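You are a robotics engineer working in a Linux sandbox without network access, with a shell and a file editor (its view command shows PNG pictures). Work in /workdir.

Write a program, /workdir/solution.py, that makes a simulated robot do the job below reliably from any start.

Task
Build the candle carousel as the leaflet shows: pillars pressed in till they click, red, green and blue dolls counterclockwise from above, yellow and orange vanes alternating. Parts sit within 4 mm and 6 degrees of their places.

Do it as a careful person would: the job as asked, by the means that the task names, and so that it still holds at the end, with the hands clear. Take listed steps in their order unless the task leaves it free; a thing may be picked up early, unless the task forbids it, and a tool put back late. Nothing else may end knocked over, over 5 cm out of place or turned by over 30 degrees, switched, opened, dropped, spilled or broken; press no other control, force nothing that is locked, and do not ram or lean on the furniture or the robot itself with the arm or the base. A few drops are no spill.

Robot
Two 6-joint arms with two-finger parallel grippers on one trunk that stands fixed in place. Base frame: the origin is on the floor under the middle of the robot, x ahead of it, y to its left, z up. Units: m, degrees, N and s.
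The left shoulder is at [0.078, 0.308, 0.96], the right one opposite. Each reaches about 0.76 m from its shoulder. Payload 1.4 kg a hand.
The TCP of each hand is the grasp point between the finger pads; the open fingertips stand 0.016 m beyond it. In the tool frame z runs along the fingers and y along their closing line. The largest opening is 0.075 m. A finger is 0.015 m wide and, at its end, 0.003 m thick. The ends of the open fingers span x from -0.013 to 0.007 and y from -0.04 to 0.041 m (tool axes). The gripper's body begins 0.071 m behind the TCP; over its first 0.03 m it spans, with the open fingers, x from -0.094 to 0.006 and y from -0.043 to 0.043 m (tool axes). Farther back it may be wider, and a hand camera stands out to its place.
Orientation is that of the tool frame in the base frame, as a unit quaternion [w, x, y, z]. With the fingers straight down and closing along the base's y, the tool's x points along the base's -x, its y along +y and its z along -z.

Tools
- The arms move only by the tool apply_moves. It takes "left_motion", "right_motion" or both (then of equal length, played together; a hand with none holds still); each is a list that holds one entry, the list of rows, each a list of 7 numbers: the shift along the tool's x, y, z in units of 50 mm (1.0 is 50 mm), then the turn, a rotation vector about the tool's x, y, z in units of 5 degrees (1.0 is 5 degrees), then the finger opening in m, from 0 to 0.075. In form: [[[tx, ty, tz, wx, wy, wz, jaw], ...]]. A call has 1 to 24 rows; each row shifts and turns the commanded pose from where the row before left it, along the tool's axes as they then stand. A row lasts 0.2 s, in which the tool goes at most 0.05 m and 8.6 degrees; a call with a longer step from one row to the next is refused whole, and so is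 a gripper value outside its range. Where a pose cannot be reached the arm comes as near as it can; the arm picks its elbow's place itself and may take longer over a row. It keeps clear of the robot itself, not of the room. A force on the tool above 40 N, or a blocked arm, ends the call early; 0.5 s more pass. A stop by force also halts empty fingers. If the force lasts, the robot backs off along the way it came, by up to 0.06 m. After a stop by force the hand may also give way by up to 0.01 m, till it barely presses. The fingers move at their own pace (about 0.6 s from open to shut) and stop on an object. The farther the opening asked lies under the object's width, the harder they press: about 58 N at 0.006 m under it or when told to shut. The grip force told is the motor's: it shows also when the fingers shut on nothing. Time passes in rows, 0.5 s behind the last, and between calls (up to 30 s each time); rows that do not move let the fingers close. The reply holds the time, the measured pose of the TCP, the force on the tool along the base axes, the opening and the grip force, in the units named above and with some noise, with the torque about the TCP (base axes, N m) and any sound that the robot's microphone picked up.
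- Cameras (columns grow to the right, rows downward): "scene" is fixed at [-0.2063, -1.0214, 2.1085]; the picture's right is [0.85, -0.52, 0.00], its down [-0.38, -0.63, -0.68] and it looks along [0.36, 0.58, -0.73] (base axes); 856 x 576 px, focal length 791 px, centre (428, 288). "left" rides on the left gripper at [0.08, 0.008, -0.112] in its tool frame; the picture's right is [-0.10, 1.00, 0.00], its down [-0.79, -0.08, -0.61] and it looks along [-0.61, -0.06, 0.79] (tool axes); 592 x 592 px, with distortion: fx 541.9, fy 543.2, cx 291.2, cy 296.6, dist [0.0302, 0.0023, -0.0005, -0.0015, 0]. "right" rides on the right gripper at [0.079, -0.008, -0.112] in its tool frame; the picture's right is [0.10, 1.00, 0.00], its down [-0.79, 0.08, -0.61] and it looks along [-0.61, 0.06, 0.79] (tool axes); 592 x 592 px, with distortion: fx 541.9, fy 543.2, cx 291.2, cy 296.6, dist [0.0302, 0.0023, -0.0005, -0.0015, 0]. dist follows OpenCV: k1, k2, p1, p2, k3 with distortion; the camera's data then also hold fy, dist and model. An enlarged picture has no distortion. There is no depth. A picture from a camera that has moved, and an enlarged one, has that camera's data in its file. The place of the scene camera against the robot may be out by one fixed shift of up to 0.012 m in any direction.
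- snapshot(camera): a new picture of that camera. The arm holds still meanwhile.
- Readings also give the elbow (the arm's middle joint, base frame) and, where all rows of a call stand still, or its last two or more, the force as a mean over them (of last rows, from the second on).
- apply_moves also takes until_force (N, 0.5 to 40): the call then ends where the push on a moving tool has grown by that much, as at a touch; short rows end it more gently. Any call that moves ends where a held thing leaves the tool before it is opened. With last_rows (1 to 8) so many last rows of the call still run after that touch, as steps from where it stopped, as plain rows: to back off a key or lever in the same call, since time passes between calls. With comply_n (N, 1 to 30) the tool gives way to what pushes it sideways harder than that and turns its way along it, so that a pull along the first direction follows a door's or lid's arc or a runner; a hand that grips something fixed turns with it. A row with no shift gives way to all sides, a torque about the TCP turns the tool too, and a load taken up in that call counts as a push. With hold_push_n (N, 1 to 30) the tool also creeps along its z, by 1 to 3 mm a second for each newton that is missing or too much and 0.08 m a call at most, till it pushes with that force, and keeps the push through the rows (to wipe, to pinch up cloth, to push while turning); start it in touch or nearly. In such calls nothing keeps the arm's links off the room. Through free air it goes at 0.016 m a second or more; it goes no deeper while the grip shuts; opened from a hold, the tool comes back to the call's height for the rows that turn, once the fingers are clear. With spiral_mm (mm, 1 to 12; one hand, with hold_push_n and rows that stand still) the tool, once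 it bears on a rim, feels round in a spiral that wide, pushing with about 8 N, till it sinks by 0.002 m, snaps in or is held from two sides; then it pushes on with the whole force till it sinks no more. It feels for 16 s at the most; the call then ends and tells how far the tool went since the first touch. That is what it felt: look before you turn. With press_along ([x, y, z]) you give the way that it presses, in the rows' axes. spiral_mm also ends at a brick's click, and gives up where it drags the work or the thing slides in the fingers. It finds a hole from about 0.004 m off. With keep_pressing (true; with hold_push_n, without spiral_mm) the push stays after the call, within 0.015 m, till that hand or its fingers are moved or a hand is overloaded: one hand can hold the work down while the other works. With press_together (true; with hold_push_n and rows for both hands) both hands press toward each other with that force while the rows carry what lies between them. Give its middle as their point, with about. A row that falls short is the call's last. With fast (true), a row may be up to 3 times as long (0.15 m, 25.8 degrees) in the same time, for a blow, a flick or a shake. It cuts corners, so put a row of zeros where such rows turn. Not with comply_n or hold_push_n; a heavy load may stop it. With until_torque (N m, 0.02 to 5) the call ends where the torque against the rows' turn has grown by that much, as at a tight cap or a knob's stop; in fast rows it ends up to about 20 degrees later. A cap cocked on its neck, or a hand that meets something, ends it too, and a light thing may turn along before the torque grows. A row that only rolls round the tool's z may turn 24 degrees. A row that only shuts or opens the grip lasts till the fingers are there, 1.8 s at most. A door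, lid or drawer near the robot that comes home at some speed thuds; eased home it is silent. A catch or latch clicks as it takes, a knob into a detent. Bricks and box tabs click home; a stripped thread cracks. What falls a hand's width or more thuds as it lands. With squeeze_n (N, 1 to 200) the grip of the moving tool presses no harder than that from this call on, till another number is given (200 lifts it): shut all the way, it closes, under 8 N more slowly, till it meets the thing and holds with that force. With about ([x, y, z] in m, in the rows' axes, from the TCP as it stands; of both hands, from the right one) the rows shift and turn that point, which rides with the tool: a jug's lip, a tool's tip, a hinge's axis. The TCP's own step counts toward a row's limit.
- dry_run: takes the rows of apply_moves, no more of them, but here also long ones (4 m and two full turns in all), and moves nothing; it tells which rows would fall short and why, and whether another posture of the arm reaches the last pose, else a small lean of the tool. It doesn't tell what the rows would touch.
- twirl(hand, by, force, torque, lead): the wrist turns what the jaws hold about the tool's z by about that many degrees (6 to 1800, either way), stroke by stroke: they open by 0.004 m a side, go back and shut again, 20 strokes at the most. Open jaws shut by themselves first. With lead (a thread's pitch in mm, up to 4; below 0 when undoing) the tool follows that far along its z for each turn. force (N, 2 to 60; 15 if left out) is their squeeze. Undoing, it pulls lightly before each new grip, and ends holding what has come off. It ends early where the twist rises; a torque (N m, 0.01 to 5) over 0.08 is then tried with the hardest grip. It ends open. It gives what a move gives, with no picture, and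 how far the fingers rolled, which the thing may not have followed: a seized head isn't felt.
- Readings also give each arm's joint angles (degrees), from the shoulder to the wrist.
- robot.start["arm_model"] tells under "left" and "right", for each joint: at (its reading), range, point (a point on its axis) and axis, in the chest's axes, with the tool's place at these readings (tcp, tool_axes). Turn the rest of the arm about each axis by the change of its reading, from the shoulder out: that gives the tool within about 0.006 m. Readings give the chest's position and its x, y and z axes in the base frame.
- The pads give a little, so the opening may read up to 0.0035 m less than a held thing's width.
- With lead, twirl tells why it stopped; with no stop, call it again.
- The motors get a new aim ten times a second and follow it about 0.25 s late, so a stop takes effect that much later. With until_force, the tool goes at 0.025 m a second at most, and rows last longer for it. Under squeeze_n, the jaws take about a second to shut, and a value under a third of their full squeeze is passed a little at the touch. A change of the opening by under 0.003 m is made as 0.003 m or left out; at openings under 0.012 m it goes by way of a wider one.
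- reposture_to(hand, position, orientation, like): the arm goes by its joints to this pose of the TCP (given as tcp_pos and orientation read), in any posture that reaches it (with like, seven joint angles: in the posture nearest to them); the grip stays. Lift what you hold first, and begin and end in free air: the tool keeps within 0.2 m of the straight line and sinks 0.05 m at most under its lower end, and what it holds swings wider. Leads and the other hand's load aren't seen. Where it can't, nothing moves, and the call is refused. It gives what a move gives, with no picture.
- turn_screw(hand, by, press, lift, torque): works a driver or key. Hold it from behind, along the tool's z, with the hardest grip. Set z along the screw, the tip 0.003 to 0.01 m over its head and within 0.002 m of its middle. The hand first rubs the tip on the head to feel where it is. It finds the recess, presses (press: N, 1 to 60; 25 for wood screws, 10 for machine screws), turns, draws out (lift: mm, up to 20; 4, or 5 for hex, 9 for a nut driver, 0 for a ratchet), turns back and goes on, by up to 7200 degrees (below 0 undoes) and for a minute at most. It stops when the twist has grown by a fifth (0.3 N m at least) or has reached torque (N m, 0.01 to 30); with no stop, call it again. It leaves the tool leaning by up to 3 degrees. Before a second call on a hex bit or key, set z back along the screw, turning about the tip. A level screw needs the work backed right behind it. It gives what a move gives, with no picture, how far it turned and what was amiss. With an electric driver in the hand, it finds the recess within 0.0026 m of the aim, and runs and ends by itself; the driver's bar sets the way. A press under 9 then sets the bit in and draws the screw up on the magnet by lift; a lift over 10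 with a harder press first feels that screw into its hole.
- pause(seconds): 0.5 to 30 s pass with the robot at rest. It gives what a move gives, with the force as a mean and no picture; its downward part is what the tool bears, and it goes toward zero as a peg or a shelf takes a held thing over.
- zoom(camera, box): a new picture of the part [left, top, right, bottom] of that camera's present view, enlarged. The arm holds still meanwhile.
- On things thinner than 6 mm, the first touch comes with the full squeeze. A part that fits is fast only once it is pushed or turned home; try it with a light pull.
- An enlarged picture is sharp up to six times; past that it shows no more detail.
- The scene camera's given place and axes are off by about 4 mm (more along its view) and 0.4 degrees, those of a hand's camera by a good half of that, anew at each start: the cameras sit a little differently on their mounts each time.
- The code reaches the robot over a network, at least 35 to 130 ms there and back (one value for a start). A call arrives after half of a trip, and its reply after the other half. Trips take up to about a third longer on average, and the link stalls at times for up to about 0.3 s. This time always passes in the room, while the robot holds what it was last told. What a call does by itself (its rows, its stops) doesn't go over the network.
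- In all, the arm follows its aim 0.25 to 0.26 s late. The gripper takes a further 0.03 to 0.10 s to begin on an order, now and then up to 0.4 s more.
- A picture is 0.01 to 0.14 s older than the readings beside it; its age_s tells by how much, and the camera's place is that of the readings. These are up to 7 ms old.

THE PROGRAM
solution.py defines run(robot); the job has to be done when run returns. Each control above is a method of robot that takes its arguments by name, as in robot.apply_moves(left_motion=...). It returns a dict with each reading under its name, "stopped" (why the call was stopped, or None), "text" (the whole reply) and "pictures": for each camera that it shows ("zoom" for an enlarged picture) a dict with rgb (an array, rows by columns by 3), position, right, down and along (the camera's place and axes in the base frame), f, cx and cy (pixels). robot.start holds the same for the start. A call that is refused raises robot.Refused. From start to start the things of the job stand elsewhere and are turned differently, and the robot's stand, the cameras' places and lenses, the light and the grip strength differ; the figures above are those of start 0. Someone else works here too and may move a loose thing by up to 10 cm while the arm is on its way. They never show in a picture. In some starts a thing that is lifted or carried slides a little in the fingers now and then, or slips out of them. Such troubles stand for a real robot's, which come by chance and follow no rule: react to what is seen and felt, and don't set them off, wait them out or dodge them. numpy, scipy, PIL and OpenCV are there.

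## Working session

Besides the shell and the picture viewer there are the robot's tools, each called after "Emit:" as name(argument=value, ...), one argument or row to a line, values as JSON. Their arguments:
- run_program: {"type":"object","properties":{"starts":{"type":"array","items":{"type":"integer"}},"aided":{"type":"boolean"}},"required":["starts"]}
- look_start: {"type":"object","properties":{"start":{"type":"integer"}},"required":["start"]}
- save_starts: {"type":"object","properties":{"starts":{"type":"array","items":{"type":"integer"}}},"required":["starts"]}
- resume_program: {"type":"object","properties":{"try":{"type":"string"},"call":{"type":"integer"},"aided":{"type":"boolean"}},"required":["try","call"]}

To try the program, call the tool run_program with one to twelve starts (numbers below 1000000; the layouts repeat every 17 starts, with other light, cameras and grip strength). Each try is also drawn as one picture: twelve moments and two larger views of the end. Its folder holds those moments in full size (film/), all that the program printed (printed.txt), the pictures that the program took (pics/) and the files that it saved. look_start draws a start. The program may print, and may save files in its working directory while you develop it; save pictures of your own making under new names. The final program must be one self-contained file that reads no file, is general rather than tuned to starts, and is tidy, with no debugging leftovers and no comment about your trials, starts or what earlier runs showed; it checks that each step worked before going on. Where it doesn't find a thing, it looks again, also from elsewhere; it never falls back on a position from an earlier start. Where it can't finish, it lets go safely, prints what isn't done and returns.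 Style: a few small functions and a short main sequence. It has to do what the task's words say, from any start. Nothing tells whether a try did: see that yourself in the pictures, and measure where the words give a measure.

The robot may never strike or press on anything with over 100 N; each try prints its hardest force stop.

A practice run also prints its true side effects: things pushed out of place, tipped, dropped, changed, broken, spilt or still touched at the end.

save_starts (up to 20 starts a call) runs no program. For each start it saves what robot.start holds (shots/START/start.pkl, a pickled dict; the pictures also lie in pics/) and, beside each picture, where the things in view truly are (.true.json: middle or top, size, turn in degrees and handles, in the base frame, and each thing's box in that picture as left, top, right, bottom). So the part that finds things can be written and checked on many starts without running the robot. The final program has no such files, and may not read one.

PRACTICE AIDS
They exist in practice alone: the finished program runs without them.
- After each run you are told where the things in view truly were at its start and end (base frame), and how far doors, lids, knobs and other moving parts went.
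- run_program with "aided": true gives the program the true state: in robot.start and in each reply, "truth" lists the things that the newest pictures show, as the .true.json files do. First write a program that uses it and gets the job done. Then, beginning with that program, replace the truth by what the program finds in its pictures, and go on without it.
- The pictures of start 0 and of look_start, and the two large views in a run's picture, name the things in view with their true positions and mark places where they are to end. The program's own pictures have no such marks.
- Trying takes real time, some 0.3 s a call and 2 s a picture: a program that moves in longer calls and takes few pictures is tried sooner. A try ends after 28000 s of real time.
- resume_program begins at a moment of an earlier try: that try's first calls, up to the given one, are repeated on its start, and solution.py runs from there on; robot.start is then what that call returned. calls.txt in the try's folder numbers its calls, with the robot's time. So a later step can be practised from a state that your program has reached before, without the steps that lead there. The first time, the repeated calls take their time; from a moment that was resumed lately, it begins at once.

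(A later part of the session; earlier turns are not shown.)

```bash
cd /workdir; cat src/a_geom.py src/b_shapes.py src/c_world.py
```

```text
"""Builds the candle carousel in the leaflet's order.

The parts are known by their shapes. Their outlines are fitted to the camera pictures, and one
Kalman filter keeps the parts' poses together with the errors of the arms and cameras. Each part
is picked up, lined up over its seat by sight, eased in, and checked after letting go.
Shapes are written in millimetres; all else is in metres and radians unless a name says otherwise.
"""
from itertools import accumulate

import cv2
import numpy as np
from scipy.linalg import block_diag
from scipy.spatial import ConvexHull, cKDTree
from scipy.spatial.transform import Rotation

MM, DEG = 1e-3, np.pi / 180
TABLE = 0.74
WORK_AREA = (0.28, 0.8), (-0.65, 0.65)
WORK_SPOT = np.array([0.475, 0.02, TABLE])  # where both hands reach into the carousel
UP = np.array([0.0, 0.0, 1.0])


# ---------------------------------------------------------------- poses

def rotvec(matrix):
    return Rotation.from_matrix(matrix.reshape(-1, 3, 3)).as_rotvec().reshape(matrix.shape[:-1])


def pose(shift=(0, 0, 0), turn=(0, 0, 0)):
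    """The 4 x 4 pose with this translation and rotation vector."""
    out = np.eye(4)
    out[:3, :3], out[:3, 3] = cv2.Rodrigues(np.array(turn, float))[0], shift
    return out


def spot(x, y, z, yaw=0.0):
    """An upright pose, from millimetres and degrees."""
    return pose(np.array([x, y, z]) * MM, UP * yaw * DEG)


def inv(frame):
    return np.linalg.inv(frame)


def carry(frame, points):
    return points @ frame[:3, :3].T + frame[:3, 3]


def yaw_of(frame):
    return np.arctan2(frame[1, 0], frame[0, 0])


def lean_of(frame):
    return np.arccos(np.clip(frame[..., 2, 2], -1, 1))


def wrap(angle, period=2 * np.pi):
    return (angle + period / 2) % period - period / 2


def unit(vectors):
    return vectors / (np.linalg.norm(vectors, axis=-1, keepdims=True) + 1e-12)


# ---------------------------------------------------------------- shapes

def ring(radius, z, x=0.0, y=0.0):
    angle = np.linspace(0, 2 * np.pi, 4 * int(2 + 2.5 * radius ** 0.5), endpoint=False)
    return np.c_[x + radius * np.cos(angle), y + radius * np.sin(angle), np.full(len(angle), z)]


def lathe(*profile):
    """Corners of a convex turned solid, from (radius, height) pairs."""
    widest = max(radius for radius, _ in profile)
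    return np.vstack([ring(widest, z) * [radius / widest, radius / widest, 1] for radius, z in profile])


def box(xs, ys, zs):
    return np.array([[x, y, z] for x in xs for y in ys for z in zs], float)


def turned(points, degrees):
    return carry(spot(0, 0, 0, degrees), np.array(points, float))


def depth_outside(planes, points):
    """How far points lie outside a convex solid (below 0: inside); a little short near its corners."""
    return (points @ planes[:, :3].T + planes[:, 3]).max(-1)


class Shape:
    """Convex solids and level loops drawn on them, each with a colour; kept as short edge pieces.

    A loop is a "hole" (the colour lies round it), a "disc" (the colour fills it) or a "floor" (a
    sunken disc, of which only the far side shows).
    """

    def __init__(self, solids, loops=()):
        hulls = [ConvexHull(np.array(corners, float) * MM) for corners, _ in solids]
        self.hulls = [(hull.points, np.unique(hull.equations.round(7), axis=0)) for hull in hulls]
        pieces = []
        for hull, (_, colour) in zip(hulls, solids):
            face, k = np.nonzero(hull.neighbors > np.arange(len(hull.neighbors))[:, None])
            normals = hull.equations[face, :3], hull.equations[hull.neighbors[face, k], :3]
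            ends = hull.points[hull.simplices[face, (k + 1) % 3]], hull.points[hull.simplices[face, (k + 2) % 3]]
            bent = (normals[0] * normals[1]).sum(1) < 0.99999
            piece = self.cut(*(part[bent] for part in ends + normals), colour, False)
            for (corners, planes), (_, other) in zip(self.hulls, solids):
                if corners is not hull.points:
                    outside = depth_outside(planes, piece[0]) > (0.1 if other == colour else -0.1) * MM
                    piece = [column[outside] for column in piece]
            pieces.append(piece)
        for loop, colour, kind in loops:
            loop = np.array(loop, float) * MM
            inward = unit(loop.mean(0) - (loop + np.roll(loop, 1, 0)) / 2)
            facing = inward if kind == "floor" else 0 * inward + UP
            pieces.append(self.cut(loop, np.roll(loop, 1, 0), facing, inward if kind == "hole" else -inward, colour, True))
        (self.points, self.steps, self.first, self.second,
         self.colour, self.drawn) = (np.concatenate(column) for column in zip(*pieces))
        self.sharp = ((self.first * self.second).sum(1) < 0.6) & ~self.drawn
        skin = np.vstack([self.points] + [self.scatter(hull) for hull in hulls])
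        self.skin = skin[np.unique((skin / (3 * MM)).round(), axis=0, return_index=True)[1]]

    @staticmethod
    def cut(start, end, first, second, colour, drawn):
        counts = np.ceil(np.linalg.norm(end - start, axis=1) / (1.5 * MM)).astype(int)
        edge = np.repeat(np.arange(len(counts)), counts)
        steps = ((end - start) / counts[:, None])[edge]
        along = np.concatenate([np.arange(count) + 0.5 for count in counts])[:, None]
        return (start[edge] + along * steps, steps, first[edge], second[edge],
                np.full(len(edge), layer(colour)), np.full(len(edge), drawn))

    @staticmethod
    def scatter(hull):
        """Points strewn over the faces of a solid."""
        random, faces = np.random.default_rng(0), hull.points[hull.simplices]
        areas = np.linalg.norm(np.cross(faces[:, 1] - faces[:, 0], faces[:, 2] - faces[:, 0]), axis=1)
        faces = faces[random.choice(len(faces), int(hull.area / (6 * MM) ** 2), p=areas / areas.sum())]
        return (faces * random.dirichlet([1, 1, 1], len(faces))[..., None]).sum(1)


# Hue, hue tolerance (degrees) and least saturation. "any" fits all colours; "dull" too, but its edges count little.
COLOURS = {"red": (355, 13, 0.35), "green": (140, 30, 0.3), "blue": (222, 16, 0.42), "yellow": (52, 12, 0.3),
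           "orange": (22, 12, 0.35), "vane": (38, 28, 0.38), "wood": (35, 22, 0.12),
           "white": None, "any": None, "dull": None}
layer = list(COLOURS).index

PILLAR_SPAN, LIGHT_SPAN, DOLL_SPAN, SLOT_SPAN = 74.0, 90.0, 34.0, 26.0
BASE_TOP, DISC_TOP, PILLAR_TOP, SHAFT_TOP, HUB_TOP, HOLDER_TOP, RACK_TOP = 20, 13.5, 116.3, 144, 16.4, 20.2, 23.1


def doll_shape(colour):
    return Shape([(lathe((12.2, 0), (13, 0.8), (13, 11.5), (10.55, 33.5), (5.1, 39.5)), colour),
                  (lathe((5.1, 39.5), (9.15, 43.6), (10.6, 52.5)), "wood"),
                  (lathe((10.5, 52.5), (10.4, 53.3), (6.2, 60), (0.8, 66)), colour)])


def vane_shape(colour):
    pitch = 30 * DEG
    blade = [(x, w * np.cos(pitch) + t * np.sin(pitch), 11.8 + w * np.sin(pitch) - t * np.cos(pitch))
             for x, half in ((7.7, 4.8), (34.9, 16.2), (77.4, 21), (87.4, 12)) for w in (-half, half) for t in (-1.1, 1.1)]
    return Shape([(box((-8.4, 8.4), (-6.45, 6.45), (0, 17.5)), colour), (blade, colour),
                  (box((-5.9, 5.9), (-3.9, 3.9), (-15, 0)), "dull")])


def finger_shape(side):
    cuts = [box((6.1, -4.6), (0, 2.9), [16]), box((6, -16.7), (0.2, 5.1), [4]), box((6, -30), (1.1, 7.8), [-10.5]),
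            box((5.7, -66.2), (3.7, 24.6), [-50]), box((5.7, -92), (3.7, 25), (-60, -70))]
    return Shape([(np.vstack(pair) * [1, side, 1], "any") for pair in zip(cuts, cuts[1:])])


BASE = Shape([(lathe((117.9, 1.2), (117.9, BASE_TOP)), "wood")],
             [(ring(r, BASE_TOP, x), "wood", "hole") for r, x in ((4.05, 0), (5, -PILLAR_SPAN), (5, PILLAR_SPAN))]
             + [(turned(ring(19.7, z, LIGHT_SPAN), a), "wood", kind) for a in range(45, 360, 90)
                for z, kind in ((BASE_TOP, "hole"), (BASE_TOP - 5, "floor"))])
TURNTABLE = Shape([(lathe((55.05, 2.5), (55.05, DISC_TOP)), "white"), (lathe((4.7, DISC_TOP), (4.7, SHAFT_TOP)), "wood"),
                   (lathe((3.2, SHAFT_TOP), (3.2, 158.4), (2.2, 159.4)), "wood"),
                   (lathe((2.3, -14), (3.6, -12.5), (3.6, 2.5)), "wood")],
                  [(turned(ring(13.4, DISC_TOP, DOLL_SPAN), a), "white", "hole") for a in (0, 120, 240)])
PILLAR = Shape([(lathe((3, -13), (4.5, -11.5), (4.5, 0)), "wood"), (lathe((3.75, PILLAR_TOP), (3.75, 130), (2, 132)), "wood")]
               + [(lathe(*profile), "red") for profile in (
                   [(9.2, 0), (9.2, 16.3), (6.75, 19.9)], [(6.75, 19.9), (9.3, 24.9), (7.8, 27.3)],
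                   [(7.8, 27.3), (9.15, 60.5), (7.5, 97.3)], [(7.5, 97.3), (9.2, 99.3), (6.85, 104.1)],
                   [(6.85, 104.1), (9.2, 108.6), (9.2, PILLAR_TOP)])])
LIGHT = Shape([(lathe((19, 0), (19, 15.8)), "dull")], [(ring(18.75, 15.8), "white", "disc"), (ring(17, 14.1), "white", "floor")])
BRIDGE = Shape([(np.vstack([ring(13.05, z, x) for x in (-76.9, 76.9) for z in (0, 14.9)]), "green")],
               [(ring(r, 14.9, x), "green", "hole") for r, x in ((5.5, 0), (4.35, -PILLAR_SPAN), (4.35, PILLAR_SPAN))])
HUB = Shape([(lathe((38.83, 0), (38.83, HUB_TOP)), "wood"), (lathe((8.85, HUB_TOP), (8.85, 35.8), (6.05, 40.5), (2, 43)), "red")],
            [(turned([(SLOT_SPAN + x, y, HUB_TOP) for x, y in ((-6.3, -4.3), (6.3, -4.3), (6.3, 4.3), (-6.3, 4.3))], a),
              "wood", "hole") for a in range(0, 360, 60)])
HOLDER = Shape([(box((-50, 180), (-30, 30), (0, HOLDER_TOP)), "any")])
RACK = Shape([(box((-23.3, 23.3), (-150, 150), (0, RACK_TOP)), "any")])
PALM = Shape([(np.vstack([box((-93, 4), (-43, 43), (-82, -66)), ring(33, -135, -44.5)[::2]]), "any")])
WRIST = Shape([(box((-128, -8), (-34, 34), (-205, -132)), "any")])


def camera_shape(mount):
    """The hand camera's case and its stalk."""
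    case = carry(mount, box((-11, 11), (-11, 11), (-22, -1)) * MM) / MM
    return Shape([(case, "any"), (np.vstack([box((-5, 5), (-5, 5), (-5, 5)) + end for end in (case.mean(0), (0, 0, -118))]), "any")])


# ---------------------------------------------------------------- what is known, and how well

class Node:
    """A frame that hangs on another one, with six error terms in the filter."""

    def __init__(self, world, parent=None, local=np.eye(4), spread=np.zeros(6)):
        self.world, self.terms = world, slice(6 * len(world.nodes), 6 * len(world.nodes) + 6)
        world.nodes.append(self)
        world.cov = np.pad(world.cov, (0, 6))
        self.hang(parent, local, spread)

    def hang(self, parent, local, spread):
        """Starts anew at this pose on the parent, forgetting what was known."""
        self.parent, self.local = parent, local
        self.world.cov[self.terms], self.world.cov[:, self.terms] = 0, 0
        self.loosen(spread)

    def loosen(self, spread):
        self.world.cov[self.terms, self.terms] += np.diag(np.square(spread))

    def correct(self, step):
        self.local = self.local @ pose(step[:3], step[3:])

    @property
    def frame(self):
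        return self.local if self.parent is None else self.parent.frame @ self.local

    @property
    def place(self):
        return self.frame[:3, 3]

    def twists(self, about):
        """How each error term of the filter shifts and turns this frame, seen at a point."""
        out = np.zeros((6, len(self.world.cov))) if self.parent is None else self.parent.twists(about)
        frame = self.frame
        axes = frame[:3, :3]
        out[:3, self.terms] = np.c_[axes, np.cross(axes.T, about - frame[:3, 3]).T]
        out[3:, self.terms] = np.c_[np.zeros((3, 3)), axes]
        return out

    def hangs_on(self, node):
        return self is node or (self.parent is not None and self.parent.hangs_on(node))


def spread(across, height=0.0, lean=0.0, yaw=0.0):
    """Six standard deviations, from millimetres and degrees."""
    return np.array([across * MM, across * MM, height * MM, lean * DEG, lean * DEG, yaw * DEG])


class Thing(Node):
    """A node with a shape. It counts in pictures and plans once it has been found. Its drift is how far it may lie
    from its rest in a seat or rack; with no rest, how far it may shift from one picture to the next."""

    def __init__(self, world, name, shape, parent=None, local=np.eye(4), drift=np.zeros(6)):
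        super().__init__(world, parent, local, drift)
        self.name, self.shape, self.drift = name, shape, drift
        self.rest = local if isinstance(parent, Thing) else None
        self.found = self.built_in = False
        self.spun = 0  # degrees either way by which it may have turned unseen
        world.things.append(self)

    def shake(self, share):
        """Makes ready for a new picture. Of a thing at rest, only how it is turned is remembered."""
        drift = self.drift * share
        if self.rest is not None:
            play = slice(self.terms.start, self.terms.stop - 1)
            self.world.cov[play], self.world.cov[:, play], drift[:5] = 0, 0, self.drift[:5]
            self.local = self.rest @ pose(turn=UP * yaw_of(inv(self.rest) @ self.local))
        self.loosen(drift)

    def lose(self):
        """From now on this thing, with all that it carries, has to be looked for on the table."""
        self.hang(None, self.frame, np.zeros(6))
        self.rest, self.built_in = None, False
        for member in self.family():
            member.found = False

    def family(self):
        return [thing for thing in self.world.things if thing.hangs_on(self)]

    def root(self):
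        """The thing on the table or in a hand that carries this one."""
        return self.parent.root() if isinstance(self.parent, Thing) else self


class World:
    def __init__(self):
        self.nodes, self.things, self.cov = [], [], np.zeros((0, 0))

    def correct(self, step):
        for node in self.nodes:
            if step[node.terms].any():
                node.correct(step[node.terms])

    def save(self):
        return self.cov.copy(), [node.local for node in self.nodes]

    def restore(self, saved):
        self.cov = saved[0].copy()
        for node, local in zip(self.nodes, saved[1]):
            node.local = local


# ---------------------------------------------------------------- seeing

SHADE = np.array([-0.04, 0, -0.066])  # round this point of the hand, things are too dark to show their colour


class View:
    """One picture, and the fitting of shapes to it."""

    def __init__(self, picture, camera):
        self.camera, self.world = camera, camera.world
        self.focal, self.centre = picture["f"], np.array([picture["cx"], picture["cy"]])
        rgb = np.ascontiguousarray(picture["rgb"], np.uint8)
        self.size = np.array(rgb.shape[1::-1])
        if "dist" in picture:
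            lens, ideal = (np.array([[self.focal, 0, self.centre[0]], [0, fy, self.centre[1]], [0, 0, 1]])
                           for fy in (picture.get("fy", self.focal), self.focal))
            maps = cv2.initUndistortRectifyMap(lens, np.array(picture["dist"], float), None, ideal,
                                               rgb.shape[1::-1], cv2.CV_32FC1)
            rgb = cv2.remap(rgb, *maps, cv2.INTER_CUBIC, borderMode=cv2.BORDER_REPLICATE)
        self.rgb = cv2.GaussianBlur(np.minimum(rgb * camera.gains, 1), (0, 0), 0.8)
        self.lab = cv2.cvtColor(self.rgb, cv2.COLOR_RGB2Lab) * np.float32([0.7, 1, 1])
        hue, saturation, value = cv2.split(cv2.cvtColor(self.rgb, cv2.COLOR_RGB2HSV))
        likeness = [np.exp(-0.5 * (wrap(hue - mean, 360) / width) ** 4) * np.clip((saturation - least) / 0.15 + 0.5, 0, 1)
                    for mean, width, least in filter(None, COLOURS.values())]
        likeness += [np.clip((0.22 - saturation) / 0.1, 0, 1) * np.clip(value / 0.2 - 2, 0, 1)] + [np.ones_like(hue)] * 2
        self.likeness, self.blurred = np.dstack([np.uint8(255 * share) for share in likeness]), {}

    def project(self, points, frame=None):
        seen = carry(inv(self.camera.frame) if frame is None else frame, points)
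        return self.centre + self.focal * seen[..., :2] / np.maximum(seen[..., 2:], 0.01)

    def hidden(self, points, pixels, things, owner=None):
        """Which of these points lie behind one of the things."""
        out, eye = np.zeros(len(points), bool), self.camera.frame
        for thing in things if len(points) else []:
            frame = thing.frame
            to_eye, to_thing = inv(eye) @ frame, inv(frame)
            margin = -0.2 * MM if thing is owner else 0.6 * MM
            for corners, planes in thing.shape.hulls:
                outline = self.project(corners, to_eye)
                near = np.flatnonzero(~out & (pixels > outline.min(0) - 4).all(1) & (pixels < outline.max(0) + 4).all(1))
                if len(near):
                    start = planes[:, :3] @ carry(to_thing, eye[:3, 3]) + planes[:, 3] - margin
                    slope = carry(to_thing, points[near]) @ planes[:, :3].T + planes[:, 3] - margin - start
                    cross = -start / np.where(slope == 0, 1e-12, slope)
                    enter, leave = np.where(slope < 0, cross, 0).max(1), np.where(slope >= 0, cross, 1).min(1)
                    out[near] = (enter < leave) & ((leave < 1) | (thing is not owner))
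        return out

    def outline(self, thing):
        """Visible edge points of a thing: their places, outward normals in the picture, colours and weights."""
        shape, frame = thing.shape, thing.frame
        to_eye = inv(self.camera.frame) @ frame
        sight = inv(to_eye)[:3, 3] - shape.points
        first, second = (sight * shape.first).sum(1) > 0, (sight * shape.second).sum(1) > 0
        border = np.where(shape.drawn, first, first != second)
        keep = np.flatnonzero(border | (shape.sharp & first & second))
        pixels = self.project(shape.points[keep], to_eye)
        tangents = self.project(shape.points[keep] + shape.steps[keep], to_eye) - pixels
        inside = ((pixels > 5) & (pixels < self.size - 6)).all(1) & (carry(to_eye, shape.points[keep])[:, 2] > 0.03)
        spaced = np.diff(np.cumsum(np.linalg.norm(tangents, axis=1) * inside) // 3, prepend=0) > 0
        keep, pixels, tangents = keep[spaced], pixels[spaced], tangents[spaced]
        outward = shape.second[keep] + shape.first[keep] * ~shape.drawn[keep, None]
        normals = unit(tangents[:, ::-1] * [1, -1])
        normals *= np.sign((normals * (self.project(shape.points[keep] + outward * MM, to_eye) - pixels)).sum(1))[:, None]
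        points = carry(frame, shape.points[keep])
        shown = ~self.hidden(points, pixels, [other for other in self.world.things if other.found or other is thing], thing)
        keep = keep[shown]
        weights = np.where(border[keep], 1, 0.4) * np.where(shape.colour[keep] == layer("dull"), 0.3, 1)
        shades = [carry(other.frame, SHADE) for other in self.world.things if other.name == "palm"]
        shaded = np.linalg.norm(points[shown][:, None] - shades, axis=2).min(1) < 0.075
        return points[shown], normals[shown], np.where(shaded, layer("any"), shape.colour[keep]), weights

    def tint(self, thing):
        """How much more yellow than orange a thing looks."""
        points, normals, _, _ = self.outline(thing)
        x, y = (self.project(points) - 2 * normals + 0.5).astype(int).T
        return np.sum(self.likeness[y, x, layer("yellow")] / 255 - self.likeness[y, x, layer("orange")] / 255)

    def shows(self, things):
        """The share of these things that lies in the picture and is not behind the hand."""
        points = np.vstack([carry(thing.frame, thing.shape.skin[::7]) for thing in things])
        pixels = self.project(points)
        hand = [thing for thing in self.world.things if thing.parent is self.camera.parent and thing not in things]
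        return (((pixels > 0) & (pixels < self.size)).all(1) & ~self.hidden(points, pixels, hand)).mean()

    def leverage(self, points, normals, about):
        """How far a twist about a point moves these edge points along their normals, in pixels."""
        eye = self.camera.frame
        seen = carry(inv(eye), points)
        push = np.c_[normals, -(normals * seen[:, :2]).sum(1) / seen[:, 2]] * self.focal / seen[:, 2:] @ eye[:3, :3].T
        return np.c_[push, np.cross(points - about, push)]

    def contrast(self, pixels, normals, colours, reach):
        """From 0 to 1: how much each place looks like an edge with the right colour inside it."""
        if reach not in self.blurred:
            self.blurred[reach] = [cv2.GaussianBlur(image, (0, 0), reach / 2.5).reshape(self.size.prod(), -1)
                                   for image in (self.lab, self.likeness)]
        lab, likeness = self.blurred[reach]
        inner, outer = (np.clip(pixels + side * reach * normals + 0.5, 0, self.size - 1).astype(int) @ [1, self.size[0]]
                        for side in (-1, 1))
        step = lab.take(inner, 0) - lab.take(outer, 0)
        step = np.einsum("...i,...i", step, step)
        return step / (step + 60) * (0.1 + 0.9 / 255 * likeness[inner, colours])

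    def search(self, edges, about, cov):
        """The twist, within this covariance, that lays the edges best on the picture: coarse to fine."""
        random = np.random.default_rng(0)
        pick = random.permutation(len(edges[0]))[:110]
        points, normals, colours, weights = (column[pick] for column in edges)
        values, vectors = np.linalg.eigh(cov)
        root = vectors * np.sqrt(np.maximum(values, 0))
        _, sigma, turn = np.linalg.svd(self.leverage(points, normals, about) @ root / len(points) ** 0.5, False)
        root, sigma = root @ turn.T, sigma + 1e-9
        size = np.linalg.norm(self.project(points).std(0))
        reach = 1.5
        while np.maximum(1, 5 * sigma / reach).prod() > 1000 and reach < size / 5:
            reach *= 2
        tries = random.uniform(-2.8, 2.8, (int(np.clip(3 * np.maximum(1, 5 * sigma / reach).prod(), 200, 40000)), 6))
        tries[0] = 0
        eye = inv(self.camera.frame)
        while True:
            tries *= sigma > reach / 6
            scores = -0.003 * (tries ** 2).sum(1)
            for k in range(0, len(tries), 2000):
                twists = tries[k:k + 2000] @ root.T
                moved = (points - about) @ Rotation.from_rotvec(-twists[:, 3:]).as_matrix() + (about + twists[:, None, :3])
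                scores[k:k + 2000] += self.contrast(self.project(moved, eye), normals, colours, reach) @ weights / weights.sum()
            best = tries[np.argsort(-scores)[:40]]
            if reach <= 1.5 and (len(tries) == 800 or sigma[0] < 2):
                return root @ best[0]
            tries = np.vstack([best, np.repeat(best, 19, 0) + random.normal(size=(760, 6)) * np.minimum(0.4 * reach / sigma, 0.8)])
            reach = max(1.5, reach / 2)

    def snap(self, pixels, normals, colours, reach):
        """The offset along each normal to the nearest good edge in the picture, and that edge's strength."""
        offsets = np.arange(-reach - 1.5, reach + 1.6, 0.5)
        lines = pixels[:, None] + offsets[:, None] * normals[:, None]
        profile = sum(cv2.remap(self.lab, np.float32(lines + k * normals[:, None, ::-1] * [1, -1]), None, cv2.INTER_LINEAR,
                                borderMode=cv2.BORDER_REPLICATE) for k in (-1.5, 0, 1.5)) / 3
        slope = np.linalg.norm(profile[:, 4:] - profile[:, :-4], axis=2)
        left, middle, right = slope[:, :-2], slope[:, 1:-1], slope[:, 2:]
        peaks = np.where((middle >= left) & (middle > right), middle, 0)
        inner = np.clip(lines[:, 3:-3] - 2 * normals[:, None] + 0.5, 0, self.size - 1).astype(int)
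        peaks *= 0.3 + 0.7 / 255 * self.likeness[inner[..., 1], inner[..., 0], colours[:, None]]
        at = np.arange(len(pixels)), (np.sqrt(peaks) * np.exp(-(offsets[3:-3] / reach) ** 2)).argmax(1)
        fine = 0.25 * (right - left)[at] / np.maximum((2 * middle - left - right)[at], 1e-6)
        return offsets[3:-3][at[1]] + np.clip(fine, -0.5, 0.5), peaks[at]

    def relative(self, thing, about):
        return thing.twists(about) - self.camera.twists(about)

    def fit(self, thing, least=0.5, group=None, within=0.03):
        """Corrects the filter by the thing's outline. Gives the share of it that was seen (None if out of view).

        The shapes are not exact: so an outline may swell or shrink a little, and it tells the distance but roughly.
        """
        world, group = self.world, group or [thing]
        edges = [np.concatenate(column) for column in zip(*map(self.outline, group))]
        if edges[3].sum() < 14:
            return None
        before, about = world.save(), edges[0].mean(0)
        relative, sight = self.relative(thing, about), np.r_[about - self.camera.place, 0, 0, 0]
        cov = relative @ world.cov @ relative.T + np.diag(spread(0.15, 0.15, 0.15, 0.15) ** 2) + np.outer(sight, sight) * 0.004 ** 2
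        gain = world.cov @ relative.T @ np.linalg.inv(cov)
        coarse = self.search(edges, about, np.linalg.inv(np.linalg.inv(cov) + np.diag([within ** -2] * 3 + [0] * 3)))
        thing.correct(np.linalg.solve(thing.twists(about)[:, thing.terms], coarse))
        points, normals, colours, weights = (np.concatenate(column) for column in zip(*map(self.outline, group)))
        world.restore(before)
        if weights.sum() < 10:
            return 0.0
        pixels, lever = self.project(points), np.c_[self.leverage(points, normals, about + coarse[:3]), np.ones(len(points))]
        swell = np.hypot(0.4, 0.15 * MM * self.focal / np.linalg.norm(sight))
        prior, twist = np.linalg.inv(block_diag(cov, swell ** 2)), np.zeros(7)
        for reach in (4, 3, 3, 2, 2, 2):
            offsets, strength = self.snap(pixels + normals * (lever @ twist)[:, None], normals, colours, reach)
            trust = weights * strength ** 2 / (strength ** 2 + 9) / (1 + (2.5 * offsets / reach) ** 2) ** 2
            trust /= 1 + trust.sum() / 40  # neighbouring points err alike
            known = lever.T * trust @ lever + prior
            twist = np.linalg.solve(known, lever.T * trust @ (offsets + lever @ twist) - prior[:, :6] @ coarse)
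        match = self.contrast(pixels + normals * (lever @ twist)[:, None], normals, colours, 1.5)
        share = np.sqrt(match * np.exp(-(offsets / 1.3) ** 2)) * (strength > 0) @ weights / weights.sum()
        if share >= least:
            world.correct(gain @ (coarse + twist[:6]))
            world.cov -= gain @ (cov - np.linalg.inv(known)[:6, :6]) @ gain.T
        return share

    def spin(self, thing, most):
        """Turns a round thing, by so many degrees at most, so that its holes lie where the picture shows them."""
        shape, angles = thing.shape, np.radians(np.arange(-most, most))
        frames = np.array([inv(self.camera.frame) @ thing.frame @ pose(turn=UP * angle) for angle in angles])
        pixels, ahead = (self.project(points @ frames[:, :3, :3].transpose(0, 2, 1) + frames[:, None, :3, 3], np.eye(4))
                         for points in (shape.points[shape.drawn], (shape.points + shape.second * MM)[shape.drawn]))
        sight = np.linalg.inv(frames)[:, None, :3, 3] - shape.points[shape.drawn]
        shown = ((pixels > 0) & (pixels < self.size)).all(2) & ((sight * shape.first[shape.drawn]).sum(2) > 0)
        scores = (self.contrast(pixels, unit(ahead - pixels), shape.colour[shape.drawn], 3) - 0.15) * shown
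        thing.correct(np.r_[np.zeros(5), angles[scores.sum(1).argmax()]])

    def blobs(self, colour, height, radius, least):
        """Places over the table where this colour fills a circle so much more than the ring round it, best first."""
        cell = max(radius / 7, 2.5)
        xs, ys = (np.arange(*span, cell * MM) for span in WORK_AREA)
        places = np.dstack([*np.meshgrid(xs, ys), np.full((len(ys), len(xs)), TABLE + height * MM)])
        plan = cv2.remap(np.float32(self.likeness[..., layer(colour)]) / 255,
                         np.float32(self.project(places)), None, cv2.INTER_LINEAR)
        distance = np.hypot(*np.mgrid[-12:13, -12:13]) * cell / radius
        circle, around = distance < 1, (distance > 1.2) & (distance < 1.6)
        score = cv2.filter2D(plan, -1, circle / circle.sum() - around / around.sum(), borderType=cv2.BORDER_CONSTANT)
        score = cv2.GaussianBlur(score, (0, 0), 1)
        peaks = (score == cv2.dilate(score, np.ones((15, 15)))) & (score > least)
        return places[peaks][np.argsort(-score[peaks])]
```

```bash
cd /workdir; cat src/d_arm.py
```

```text
# ---------------------------------------------------------------- the arms

JOINTS = [0, 1, 3, 4, 5, 6]
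SLACK = np.array([0.2, 0.3, 0.3, 0.3, 0.25, 0.25]) * DEG
FRICTION = np.array([0.3, 1.4, 1.2, 1.15, 1.0, 0.8]) * DEG
SWING = np.array([0.7, 1.1, 1.5, 1.8, 1.6, 1.4]) * DEG
SHOULDER = np.eye(6)[1]
STIFFNESS = np.array([80, 80, 80, 20, 10, 10])
ELBOW_LEAST = 30 * DEG
OPEN = 0.075


class Failed(Exception):
    """A step did not work."""


def tool_pose(point, heading, tilt):
    """The tool at a point, its fingers leaning from straight down toward the heading."""
    return pose(point, UP * heading) @ pose(turn=[0, np.pi - tilt, 0])


def shifted(frame, shift):
    return pose(shift) @ frame


class Chain:
    """Kinematics of one arm, for many postures at once."""

    def __init__(self, start, side):
        model, chest = start["arm_model"][side], np.array(start["chest position"])
        self.at, self.limits = np.radians(model["at"])[JOINTS], np.radians(model["range"])[JOINTS].T
        self.limits[0, 2] = ELBOW_LEAST
        self.points, self.axes = np.array(model["point"])[JOINTS] + chest, unit(np.array(model["axis"])[JOINTS])
        self.tool = pose(model["tcp"] + chest, rotvec(np.array(model["tool_axes"]).T))
        self.screws = np.zeros((6, 4, 4))
        self.screws[:, :3, :3] = np.cross(np.eye(3), self.axes[:, None])
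        self.screws[:, :3, 3] = np.cross(self.points, self.axes)

    def forward(self, q):
        """The tool's pose and its Jacobian."""
        angles = (q - self.at)[..., None, None]
        links = np.eye(4) + np.sin(angles) * self.screws + (1 - np.cos(angles)) * (self.screws @ self.screws)
        for k in range(1, 6):
            links[..., k, :, :] = links[..., k - 1, :, :] @ links[..., k, :, :]
        frame = links[..., 5, :, :] @ self.tool
        axes = (links[..., :3, :3] @ self.axes[..., None])[..., 0]
        points = (links[..., :3, :3] @ self.points[..., None])[..., 0] + links[..., :3, 3]
        return frame, np.concatenate([np.cross(axes, frame[..., None, :3, 3] - points), axes], -1).swapaxes(-1, -2)

    def within(self, q):
        """The nearest posture that leaves each joint some room."""
        return np.clip(q, self.limits[0] + 4 * DEG, self.limits[1] - 4 * DEG)

    def inverse(self, frames, near=None):
        """Joint angles for these poses, and whether each is reached."""
        q = np.broadcast_to(np.radians([0, 40, 80, 30, 90, 0]) if near is None else near, frames.shape[:-2] + (6,))
        for _ in range(30):
            now, jacobian = self.forward(q)
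            error = np.concatenate([frames[..., :3, 3] - now[..., :3, 3],
                                    rotvec(frames[..., :3, :3] @ now[..., :3, :3].swapaxes(-1, -2))], -1)
            if np.abs(error).max() < 1e-6:
                break
            turned_over = jacobian.swapaxes(-1, -2)
            step = np.linalg.solve(turned_over @ jacobian + 1e-5 * np.eye(6), turned_over @ error[..., None])[..., 0]
            q = np.clip(q + step / np.maximum(1, np.abs(step).max(-1, keepdims=True) / 0.4), *self.limits)
        return q, np.abs(error).max(-1) < 1e-4


class Friction:
    """How far each motor's aim has to run ahead of its joint: a sag that wanders and a drag, learnt from the moves."""
    WANDER, SCATTER = np.array([0.02, 0.06, 0.13, 0.1, 0.04, 0.02]) * DEG, np.array([0.08, 0.15, 0.25, 0.25, 0.12, 0.12]) * DEG

    def __init__(self):
        self.lag, self.doubt = np.c_[np.zeros(6), FRICTION], np.zeros((6, 2, 2))
        self.forget(20, 0.2)

    def forget(self, moves, share=0.0):
        self.doubt = self.doubt + np.c_[moves * self.WANDER ** 2, (share * FRICTION) ** 2][..., None] * np.eye(2)

    def lead(self, ways=0.0):
        return self.lag[:, 0] + self.lag[:, 1] * ways

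    def learn(self, ways, leads):
        terms = np.c_[np.abs(ways), ways]
        shared = (self.doubt @ terms[..., None])[..., 0]
        gain = shared / ((shared * terms).sum(1) + self.SCATTER ** 2)[:, None]
        self.lag = self.lag + gain * (leads - self.lead(ways)).clip(-1.5 * DEG, 1.5 * DEG)[:, None]
        self.lag[:, 1] = self.lag[:, 1].clip(0.6 * FRICTION, 1.4 * FRICTION)
        self.doubt = self.doubt - gain[..., None] * shared[:, None]


class Offsets(Node):
    """Six joint errors."""

    def correct(self, step):
        self.local = self.local + step


class Arm(Offsets):
    """The true tool frame of one arm: the joint readings plus a lasting bias and a passing slack."""

    def __init__(self, world, robot, side):
        super().__init__(world, None, np.zeros(6), SLACK)
        self.bias = Offsets(world, None, np.zeros(6), np.array([1.2, 1.5, 1.5, 2, 2, 2]) * DEG)
        self.robot, self.side, self.chain = robot, side, Chain(robot.start, side)
        self.q, self.jaw, self.held, self.clicked = self.chain.at, OPEN, None, False
        self.friction, self.sign = Friction(), 1 if side == "left" else -1
        self.fingers = [Thing(world, "finger", finger_shape(side), self) for side in (-1, 1)]
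        self.read(robot.start)
        self.aim, self.commanded = self.q, self.chain.forward(self.q)[0]
        picture = self.lens = robot.start["pictures"][side]
        self.mount = inv(self.commanded) @ self.camera_pose(picture)
        self.camera = Node(world, self, self.mount, spread(2, 2.5, 0.2, 0.2))
        grey = picture["rgb"][-80:].mean((0, 1))  # the gripper's body fills the picture's lower edge
        self.camera.gains = np.float32(grey.min() / grey / 255)
        self.parts = self.fingers + [Thing(world, "palm", PALM, self),
                                     Thing(world, "camera", camera_shape(self.mount), self.camera, inv(self.mount))]
        for part in self.parts:
            part.found = True

    @property
    def true(self):
        return self.q + self.bias.local + self.local

    @property
    def frame(self):
        return self.chain.forward(self.true)[0]

    def twists(self, about):
        frame, jacobian = self.chain.forward(self.true)
        jacobian[:3] += np.cross(jacobian[3:].T, about - frame[:3, 3]).T
        out = np.zeros((6, len(self.world.cov)))
        out[:, self.terms] = out[:, self.bias.terms] = jacobian
        return out

    @staticmethod
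    def camera_pose(picture):
        return pose(picture["position"], rotvec(np.c_[picture["right"], picture["down"], picture["along"]]))

    def shake(self, keep):
        """Forgets all but these shares of what is known about the slack."""
        self.local = self.local * keep
        self.world.cov[self.terms] *= keep[:, None]
        self.world.cov[:, self.terms] *= keep
        self.loosen(SLACK * np.sqrt(1 - keep ** 2))

    def moved_to(self, q):
        """Takes new joint readings; the slack is the less known the farther the joints went."""
        travel, self.q = np.abs(q - self.q), q
        self.shake(np.exp(-travel / (4 * DEG) - travel.max() / (30 * DEG)))
        self.bias.loosen(np.full(6, 0.04 * DEG * np.sqrt(travel.max())))
        self.friction.forget(1 + travel.max() / (5 * DEG), 0.1 * np.sqrt(travel.max()))

    def read(self, reply):
        q = np.radians(reply[self.side + "_joint angles"])[JOINTS]
        frame, jacobian = self.chain.forward(q)
        miss = reply[self.side + "_tcp_pos"] - frame[:3, 3]
        self.moved_to(q + jacobian[:3].T @ np.linalg.solve(jacobian[:3] @ jacobian[:3].T + 0.01 * np.eye(3), miss))
        self.reply, self.gap = reply, reply[self.side + "_finger_gap"]
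        self.clicked = self.clicked or any(sound in reply.get("text", "") for sound in ("click", "snap"))
        for finger, side in zip(self.fingers, (-1, 1)):
            finger.local = pose([0, side * self.gap / 2, 0])

    def view(self, point=None):
        """A new picture; with a point, an enlarged one of what lies within 8 cm of it."""
        if point is None:
            return View(self.robot.snapshot(camera=self.side)["pictures"][self.side], self.camera)
        x, y, depth = carry(inv(self.camera.frame), point)
        scale, size = self.lens["f"] / depth, len(self.lens["rgb"])
        half = int(np.clip(0.08 * scale, 50, size / 2))
        x, y = np.clip([self.lens["cx"] + scale * x, self.lens["cy"] + scale * y], half, size - half).astype(int).tolist()
        return View(self.robot.zoom(camera=self.side, box=[x - half, y - half, x + half, y + half])["pictures"]["zoom"], self.camera)

    def send(self, aims, jaw=None, **options):
        """Gives the motors these joint aims, one a row, and then a new opening. Tells whether all ran without a stop."""
        rows, last, before = [], self.commanded, self.aim
        for aim in np.clip(aims, self.chain.limits[0] + 0.5 * DEG, self.chain.limits[1] - 0.5 * DEG):
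            whole = inv(last) @ self.chain.forward(aim)[0]
            count = int(1 + max(np.linalg.norm(whole[:3, 3]) / 0.044, np.linalg.norm(rotvec(whole[:3, :3])) / (7.5 * DEG)))
            for q in np.linspace(before, aim, count + 1)[1:]:
                frame = self.chain.forward(q)[0]
                step, last = inv(last) @ frame, frame
                rows.append((q, frame, [*(step[:3, 3] / 0.05).tolist(), *(rotvec(step[:3, :3]) / (5 * DEG)).tolist(), self.jaw]))
            before = aim
        if jaw is not None:
            self.jaw = float(jaw)
            rows.append((before, last, [0] * 6 + [self.jaw]))
        for k in range(0, len(rows), 24):
            reply = self.robot.apply_moves(**{self.side + "_motion": [[row for _, _, row in rows[k:k + 24]]]}, **options)
            self.aim, self.commanded, _ = rows[k:k + 24][-1]
            self.read(reply)
            if reply["stopped"] or "out of reach" in reply["text"]:
                self.start_afresh(not reply["stopped"])
                return False
        return True

    def start_afresh(self, tell=True):
        """Makes the measured pose the commanded one. After a stop the robot has done so itself."""
        self.aim, self.commanded = self.q, self.chain.forward(self.q)[0]
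        if tell:
            position, orientation, like = (list(self.reply[self.side + key]) for key in ("_tcp_pos", "_orientation", "_joint angles"))
            self.read(self.robot.reposture_to(hand=self.side, position=position, orientation=orientation, like=like))

    def bear(self, force, q):
        """The extra aim with which the joints press straight down with this force."""
        return -force * self.chain.forward(q)[1][..., 2, :] / STIFFNESS

    def follow(self, postures, force=None):
        """Goes through these true postures, one a row, pressing down with a force. With none, it learns the friction."""
        start, lead = self.q, self.friction.lead
        qs = np.r_[[start], np.array(postures) - (self.true - start)]
        ways = np.array(list(accumulate(np.diff(qs, axis=0), lambda way, step: np.where(np.abs(step) > 0.02 * DEG, np.sign(step), way),
                                        initial=np.zeros(6))))[1:]
        rows = np.minimum(np.arange(len(ways) + (3 if force else 2)), len(ways) - 1)
        rising = np.minimum(np.arange(1, len(rows) + 1) / 3, 1)[:, None]
        aims = (qs[1:] + lead(ways))[rows] + rising * self.bear(force or 0, qs[1:][rows])
        if not self.send([start + lead(0.7 * ways[0]), *aims]):
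            return False
        ways = ways[-1]
        slid = (((qs[-1] - qs[-5:]) * ways).max(0) > 0.4 * DEG) | ((qs[-1] - self.q) * ways > 0.1 * DEG)
        log('      J', ((self.q - qs[-1]) / DEG * 100).round().astype(int), (ways * slid).astype(int), force, side=self.side, data=(self.q, self.aim, ways * slid, force, qs))
        if force is None and np.abs(self.q - qs[-1]).max() > 5 * DEG:
            self.start_afresh()
            return False
        if force is None:
            self.friction.learn(ways * slid, self.aim - self.q)
        return True

    def posture(self, frames):
        """True joint angles for true tool poses, and whether each can be reached with some room to spare."""
        q, reached = self.chain.inverse(frames)
        read = q - self.bias.local
        return q, reached & (self.chain.within(read) == read).all(-1)

    def glide(self, *frames, step=0.005, force=None):
        """Goes straight through tool poses that lie close together."""
        postures, place = [self.true], self.place
        for frame in frames:
            goal, reached = self.chain.inverse(frame, postures[-1])
            if not reached:
                raise Failed("a pose is out of reach")
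            length = max(np.linalg.norm(frame[:3, 3] - place), np.abs(goal - postures[-1]).max() * 0.1, 1e-6)
            postures += list(np.linspace(postures[-1], goal, int(np.ceil(length / step)) + 1)[1:])
            place = frame[:3, 3]
        return self.follow(postures[1:], force)

    def nudge(self, turns):
        """Turns joints by less than they would slip from rest: they swing back and come anew, always from one side."""
        back = np.minimum(turns - SWING, 0) * (turns != 0)
        self.follow([self.true + back + (turns - back) * share for share in (0, 0, 0.35, 0.7, 1)])

    def set_jaw(self, opening, **options):
        """Eases off any push, and then moves the fingers."""
        self.send([self.q + self.friction.lead()] * 3, opening, **options)


# ---------------------------------------------------------------- keeping clear

def obstacles(arm, but=()):
    return np.vstack([carry(thing.frame, thing.shape.skin) for thing in arm.world.things
                      if thing.found and not thing.hangs_on(arm) and thing not in but])


def hand_shapes(arm, opening=None):
    """The shapes that ride on the tool, each with its pose there."""
    shapes = [(thing.shape, inv(arm.frame) @ thing.frame) for thing in arm.world.things
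              if thing.hangs_on(arm) and thing not in arm.fingers]
    return shapes + [(finger.shape, finger.local if opening is None else pose([0, side * opening / 2, 0]))
                     for finger, side in zip(arm.fingers, (-1, 1))]


def clearance(arm, postures, points, shapes, far=0.05, floor=TABLE):
    """For each posture, the least distance of the hand, its load and the wrist from these points and the table."""
    out = np.full(len(postures), far)
    for group, qs in ((shapes, postures), ([(WRIST, np.eye(4))], postures * [1, 1, 1, 1, 1, 0])):
        hulls = [(carry(local, corners), planes @ inv(local)) for shape, local in group for corners, planes in shape.hulls]
        every = np.vstack([corners for corners, _ in hulls])
        bounds = [(corners.min(0), corners.max(0)) for corners, _ in hulls]
        for k, frame in enumerate(arm.chain.forward(qs)[0]):
            placed = carry(frame, every)
            out[k] = min(out[k], placed[:, 2].min() - floor)
            near = carry(inv(frame), inside(points, placed.min(0) - out[k], placed.max(0) + out[k]))
            for (low, high), (_, planes) in zip(bounds, hulls):
                close = inside(near, low - max(out[k], 0), high + max(out[k], 0))
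                if len(close):
                    out[k] = min(out[k], np.maximum(depth_outside(planes, close), np.maximum(low - close, close - high).max(1)).min())
    return out


def inside(points, low, high):
    for axis in (2, 1, 0):
        points = points[(points[:, axis] > low[axis]) & (points[:, axis] < high[axis])]
    return points


def leg(arm, start, end, points, shapes, least):
    """The rows of a straight move of the joints, the shorter the less room there is; None if it is blocked."""
    ends = arm.chain.forward(np.array([start, end]))[0][:, :3, 3]
    length = max(np.linalg.norm(ends[1] - ends[0]), 0.25 * np.abs(end - start).max(), 1e-4)
    done, rows = 0.0, []
    while done < 1:
        posture = start + done * (end - start)
        room = clearance(arm, posture[None], points, shapes)[0]
        if room < least(posture):
            return None
        done = min(1.0, done + np.clip(0.7 * room, 0.004, 0.035) / length)
        rows.append(start + done * (end - start))
    return rows


def route(arm, start, goal, points, shapes):
    """Rows from one posture to another that keep clear of the points: out, across and in. None if there are none."""
    ends, random = arm.chain.forward(np.array([start, goal]))[0], np.random.default_rng()
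    room = np.minimum(clearance(arm, np.array([start, goal]), points, shapes), 0.008) - 1.5 * MM

    def least(posture):
        away = np.linalg.norm(ends[:, :3, 3] - arm.chain.forward(posture)[0][:3, 3], axis=1)
        return min(0.015, (room + 0.12 * np.maximum(away - 0.06, 0)).min())

    def branches(ways, wild):
        """More ways out: up and back from the end, or at random from where the known ones lead."""
        stems = [ways[k] for k in random.integers(len(ways), size=12)]
        frames = arm.chain.forward(np.array([stem[-1] for stem in stems]))[0]
        shifts = [(UP + out * unit(frames[0, :3, 0] * [1, 1, 0])) * up for up in (0.04, 0.09, 0.15, 0.22) for out in (0, 0.4, 0.8)]
        if wild:
            shifts = random.normal(0.03 * UP, 0.04, (12, 3))
            frames = frames @ np.array([pose(turn=turn) for turn in random.normal(0, 10 * DEG, (12, 3))])
        vias = arm.chain.within(arm.chain.inverse(np.array(list(map(shifted, frames, shifts))))[0] - arm.bias.local) + arm.bias.local
        legs = [leg(arm, stem[-1], via, points, shapes, least) for stem, via in zip(stems, vias)]
        return [stem + rows for stem, rows in zip(stems, legs) if rows]

    outs, ins, tried, best = [[start]], [[goal]], set(), None
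    for attempt in range(8):
        outs, ins = outs + branches(outs, attempt), ins + branches(ins, attempt)
        pairs = sorted((len(first + last) + np.abs(first[-1] - last[-1]).max() * 0.25 / 0.035, a, b)
                       for a, first in enumerate(outs) for b, last in enumerate(ins) if (a, b) not in tried)
        for length, a, b in pairs[:170]:
            tried.add((a, b))
            middle = not (best and length >= 0.85 * len(best)) and leg(arm, outs[a][-1], ins[b][-1], points, shapes, least)
            if middle:
                rows = outs[a][1:] + middle + ins[b][-2::-1]
                best = min(best or rows, rows, key=len)
        if best:
            return best


def travel(arm, frame, jaw=None):
    """Takes the tool to a pose along a free way; the fingers take a new opening once they are there."""
    goal, reached = arm.chain.inverse(frame)
    rows = reached and route(arm, arm.true, goal, obstacles(arm), hand_shapes(arm, None if arm.held else arm.jaw))
    if not rows:
        raise Failed("no free way for the %s arm" % arm.side)
    if not arm.follow(rows[:-1] + [(rows[-1] + ([arm.true] + rows)[-2]) / 2, rows[-1]]):
        raise Failed("the %s arm was stopped on its way" % arm.side)
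    if jaw not in (None, arm.jaw):
        arm.set_jaw(jaw)
```

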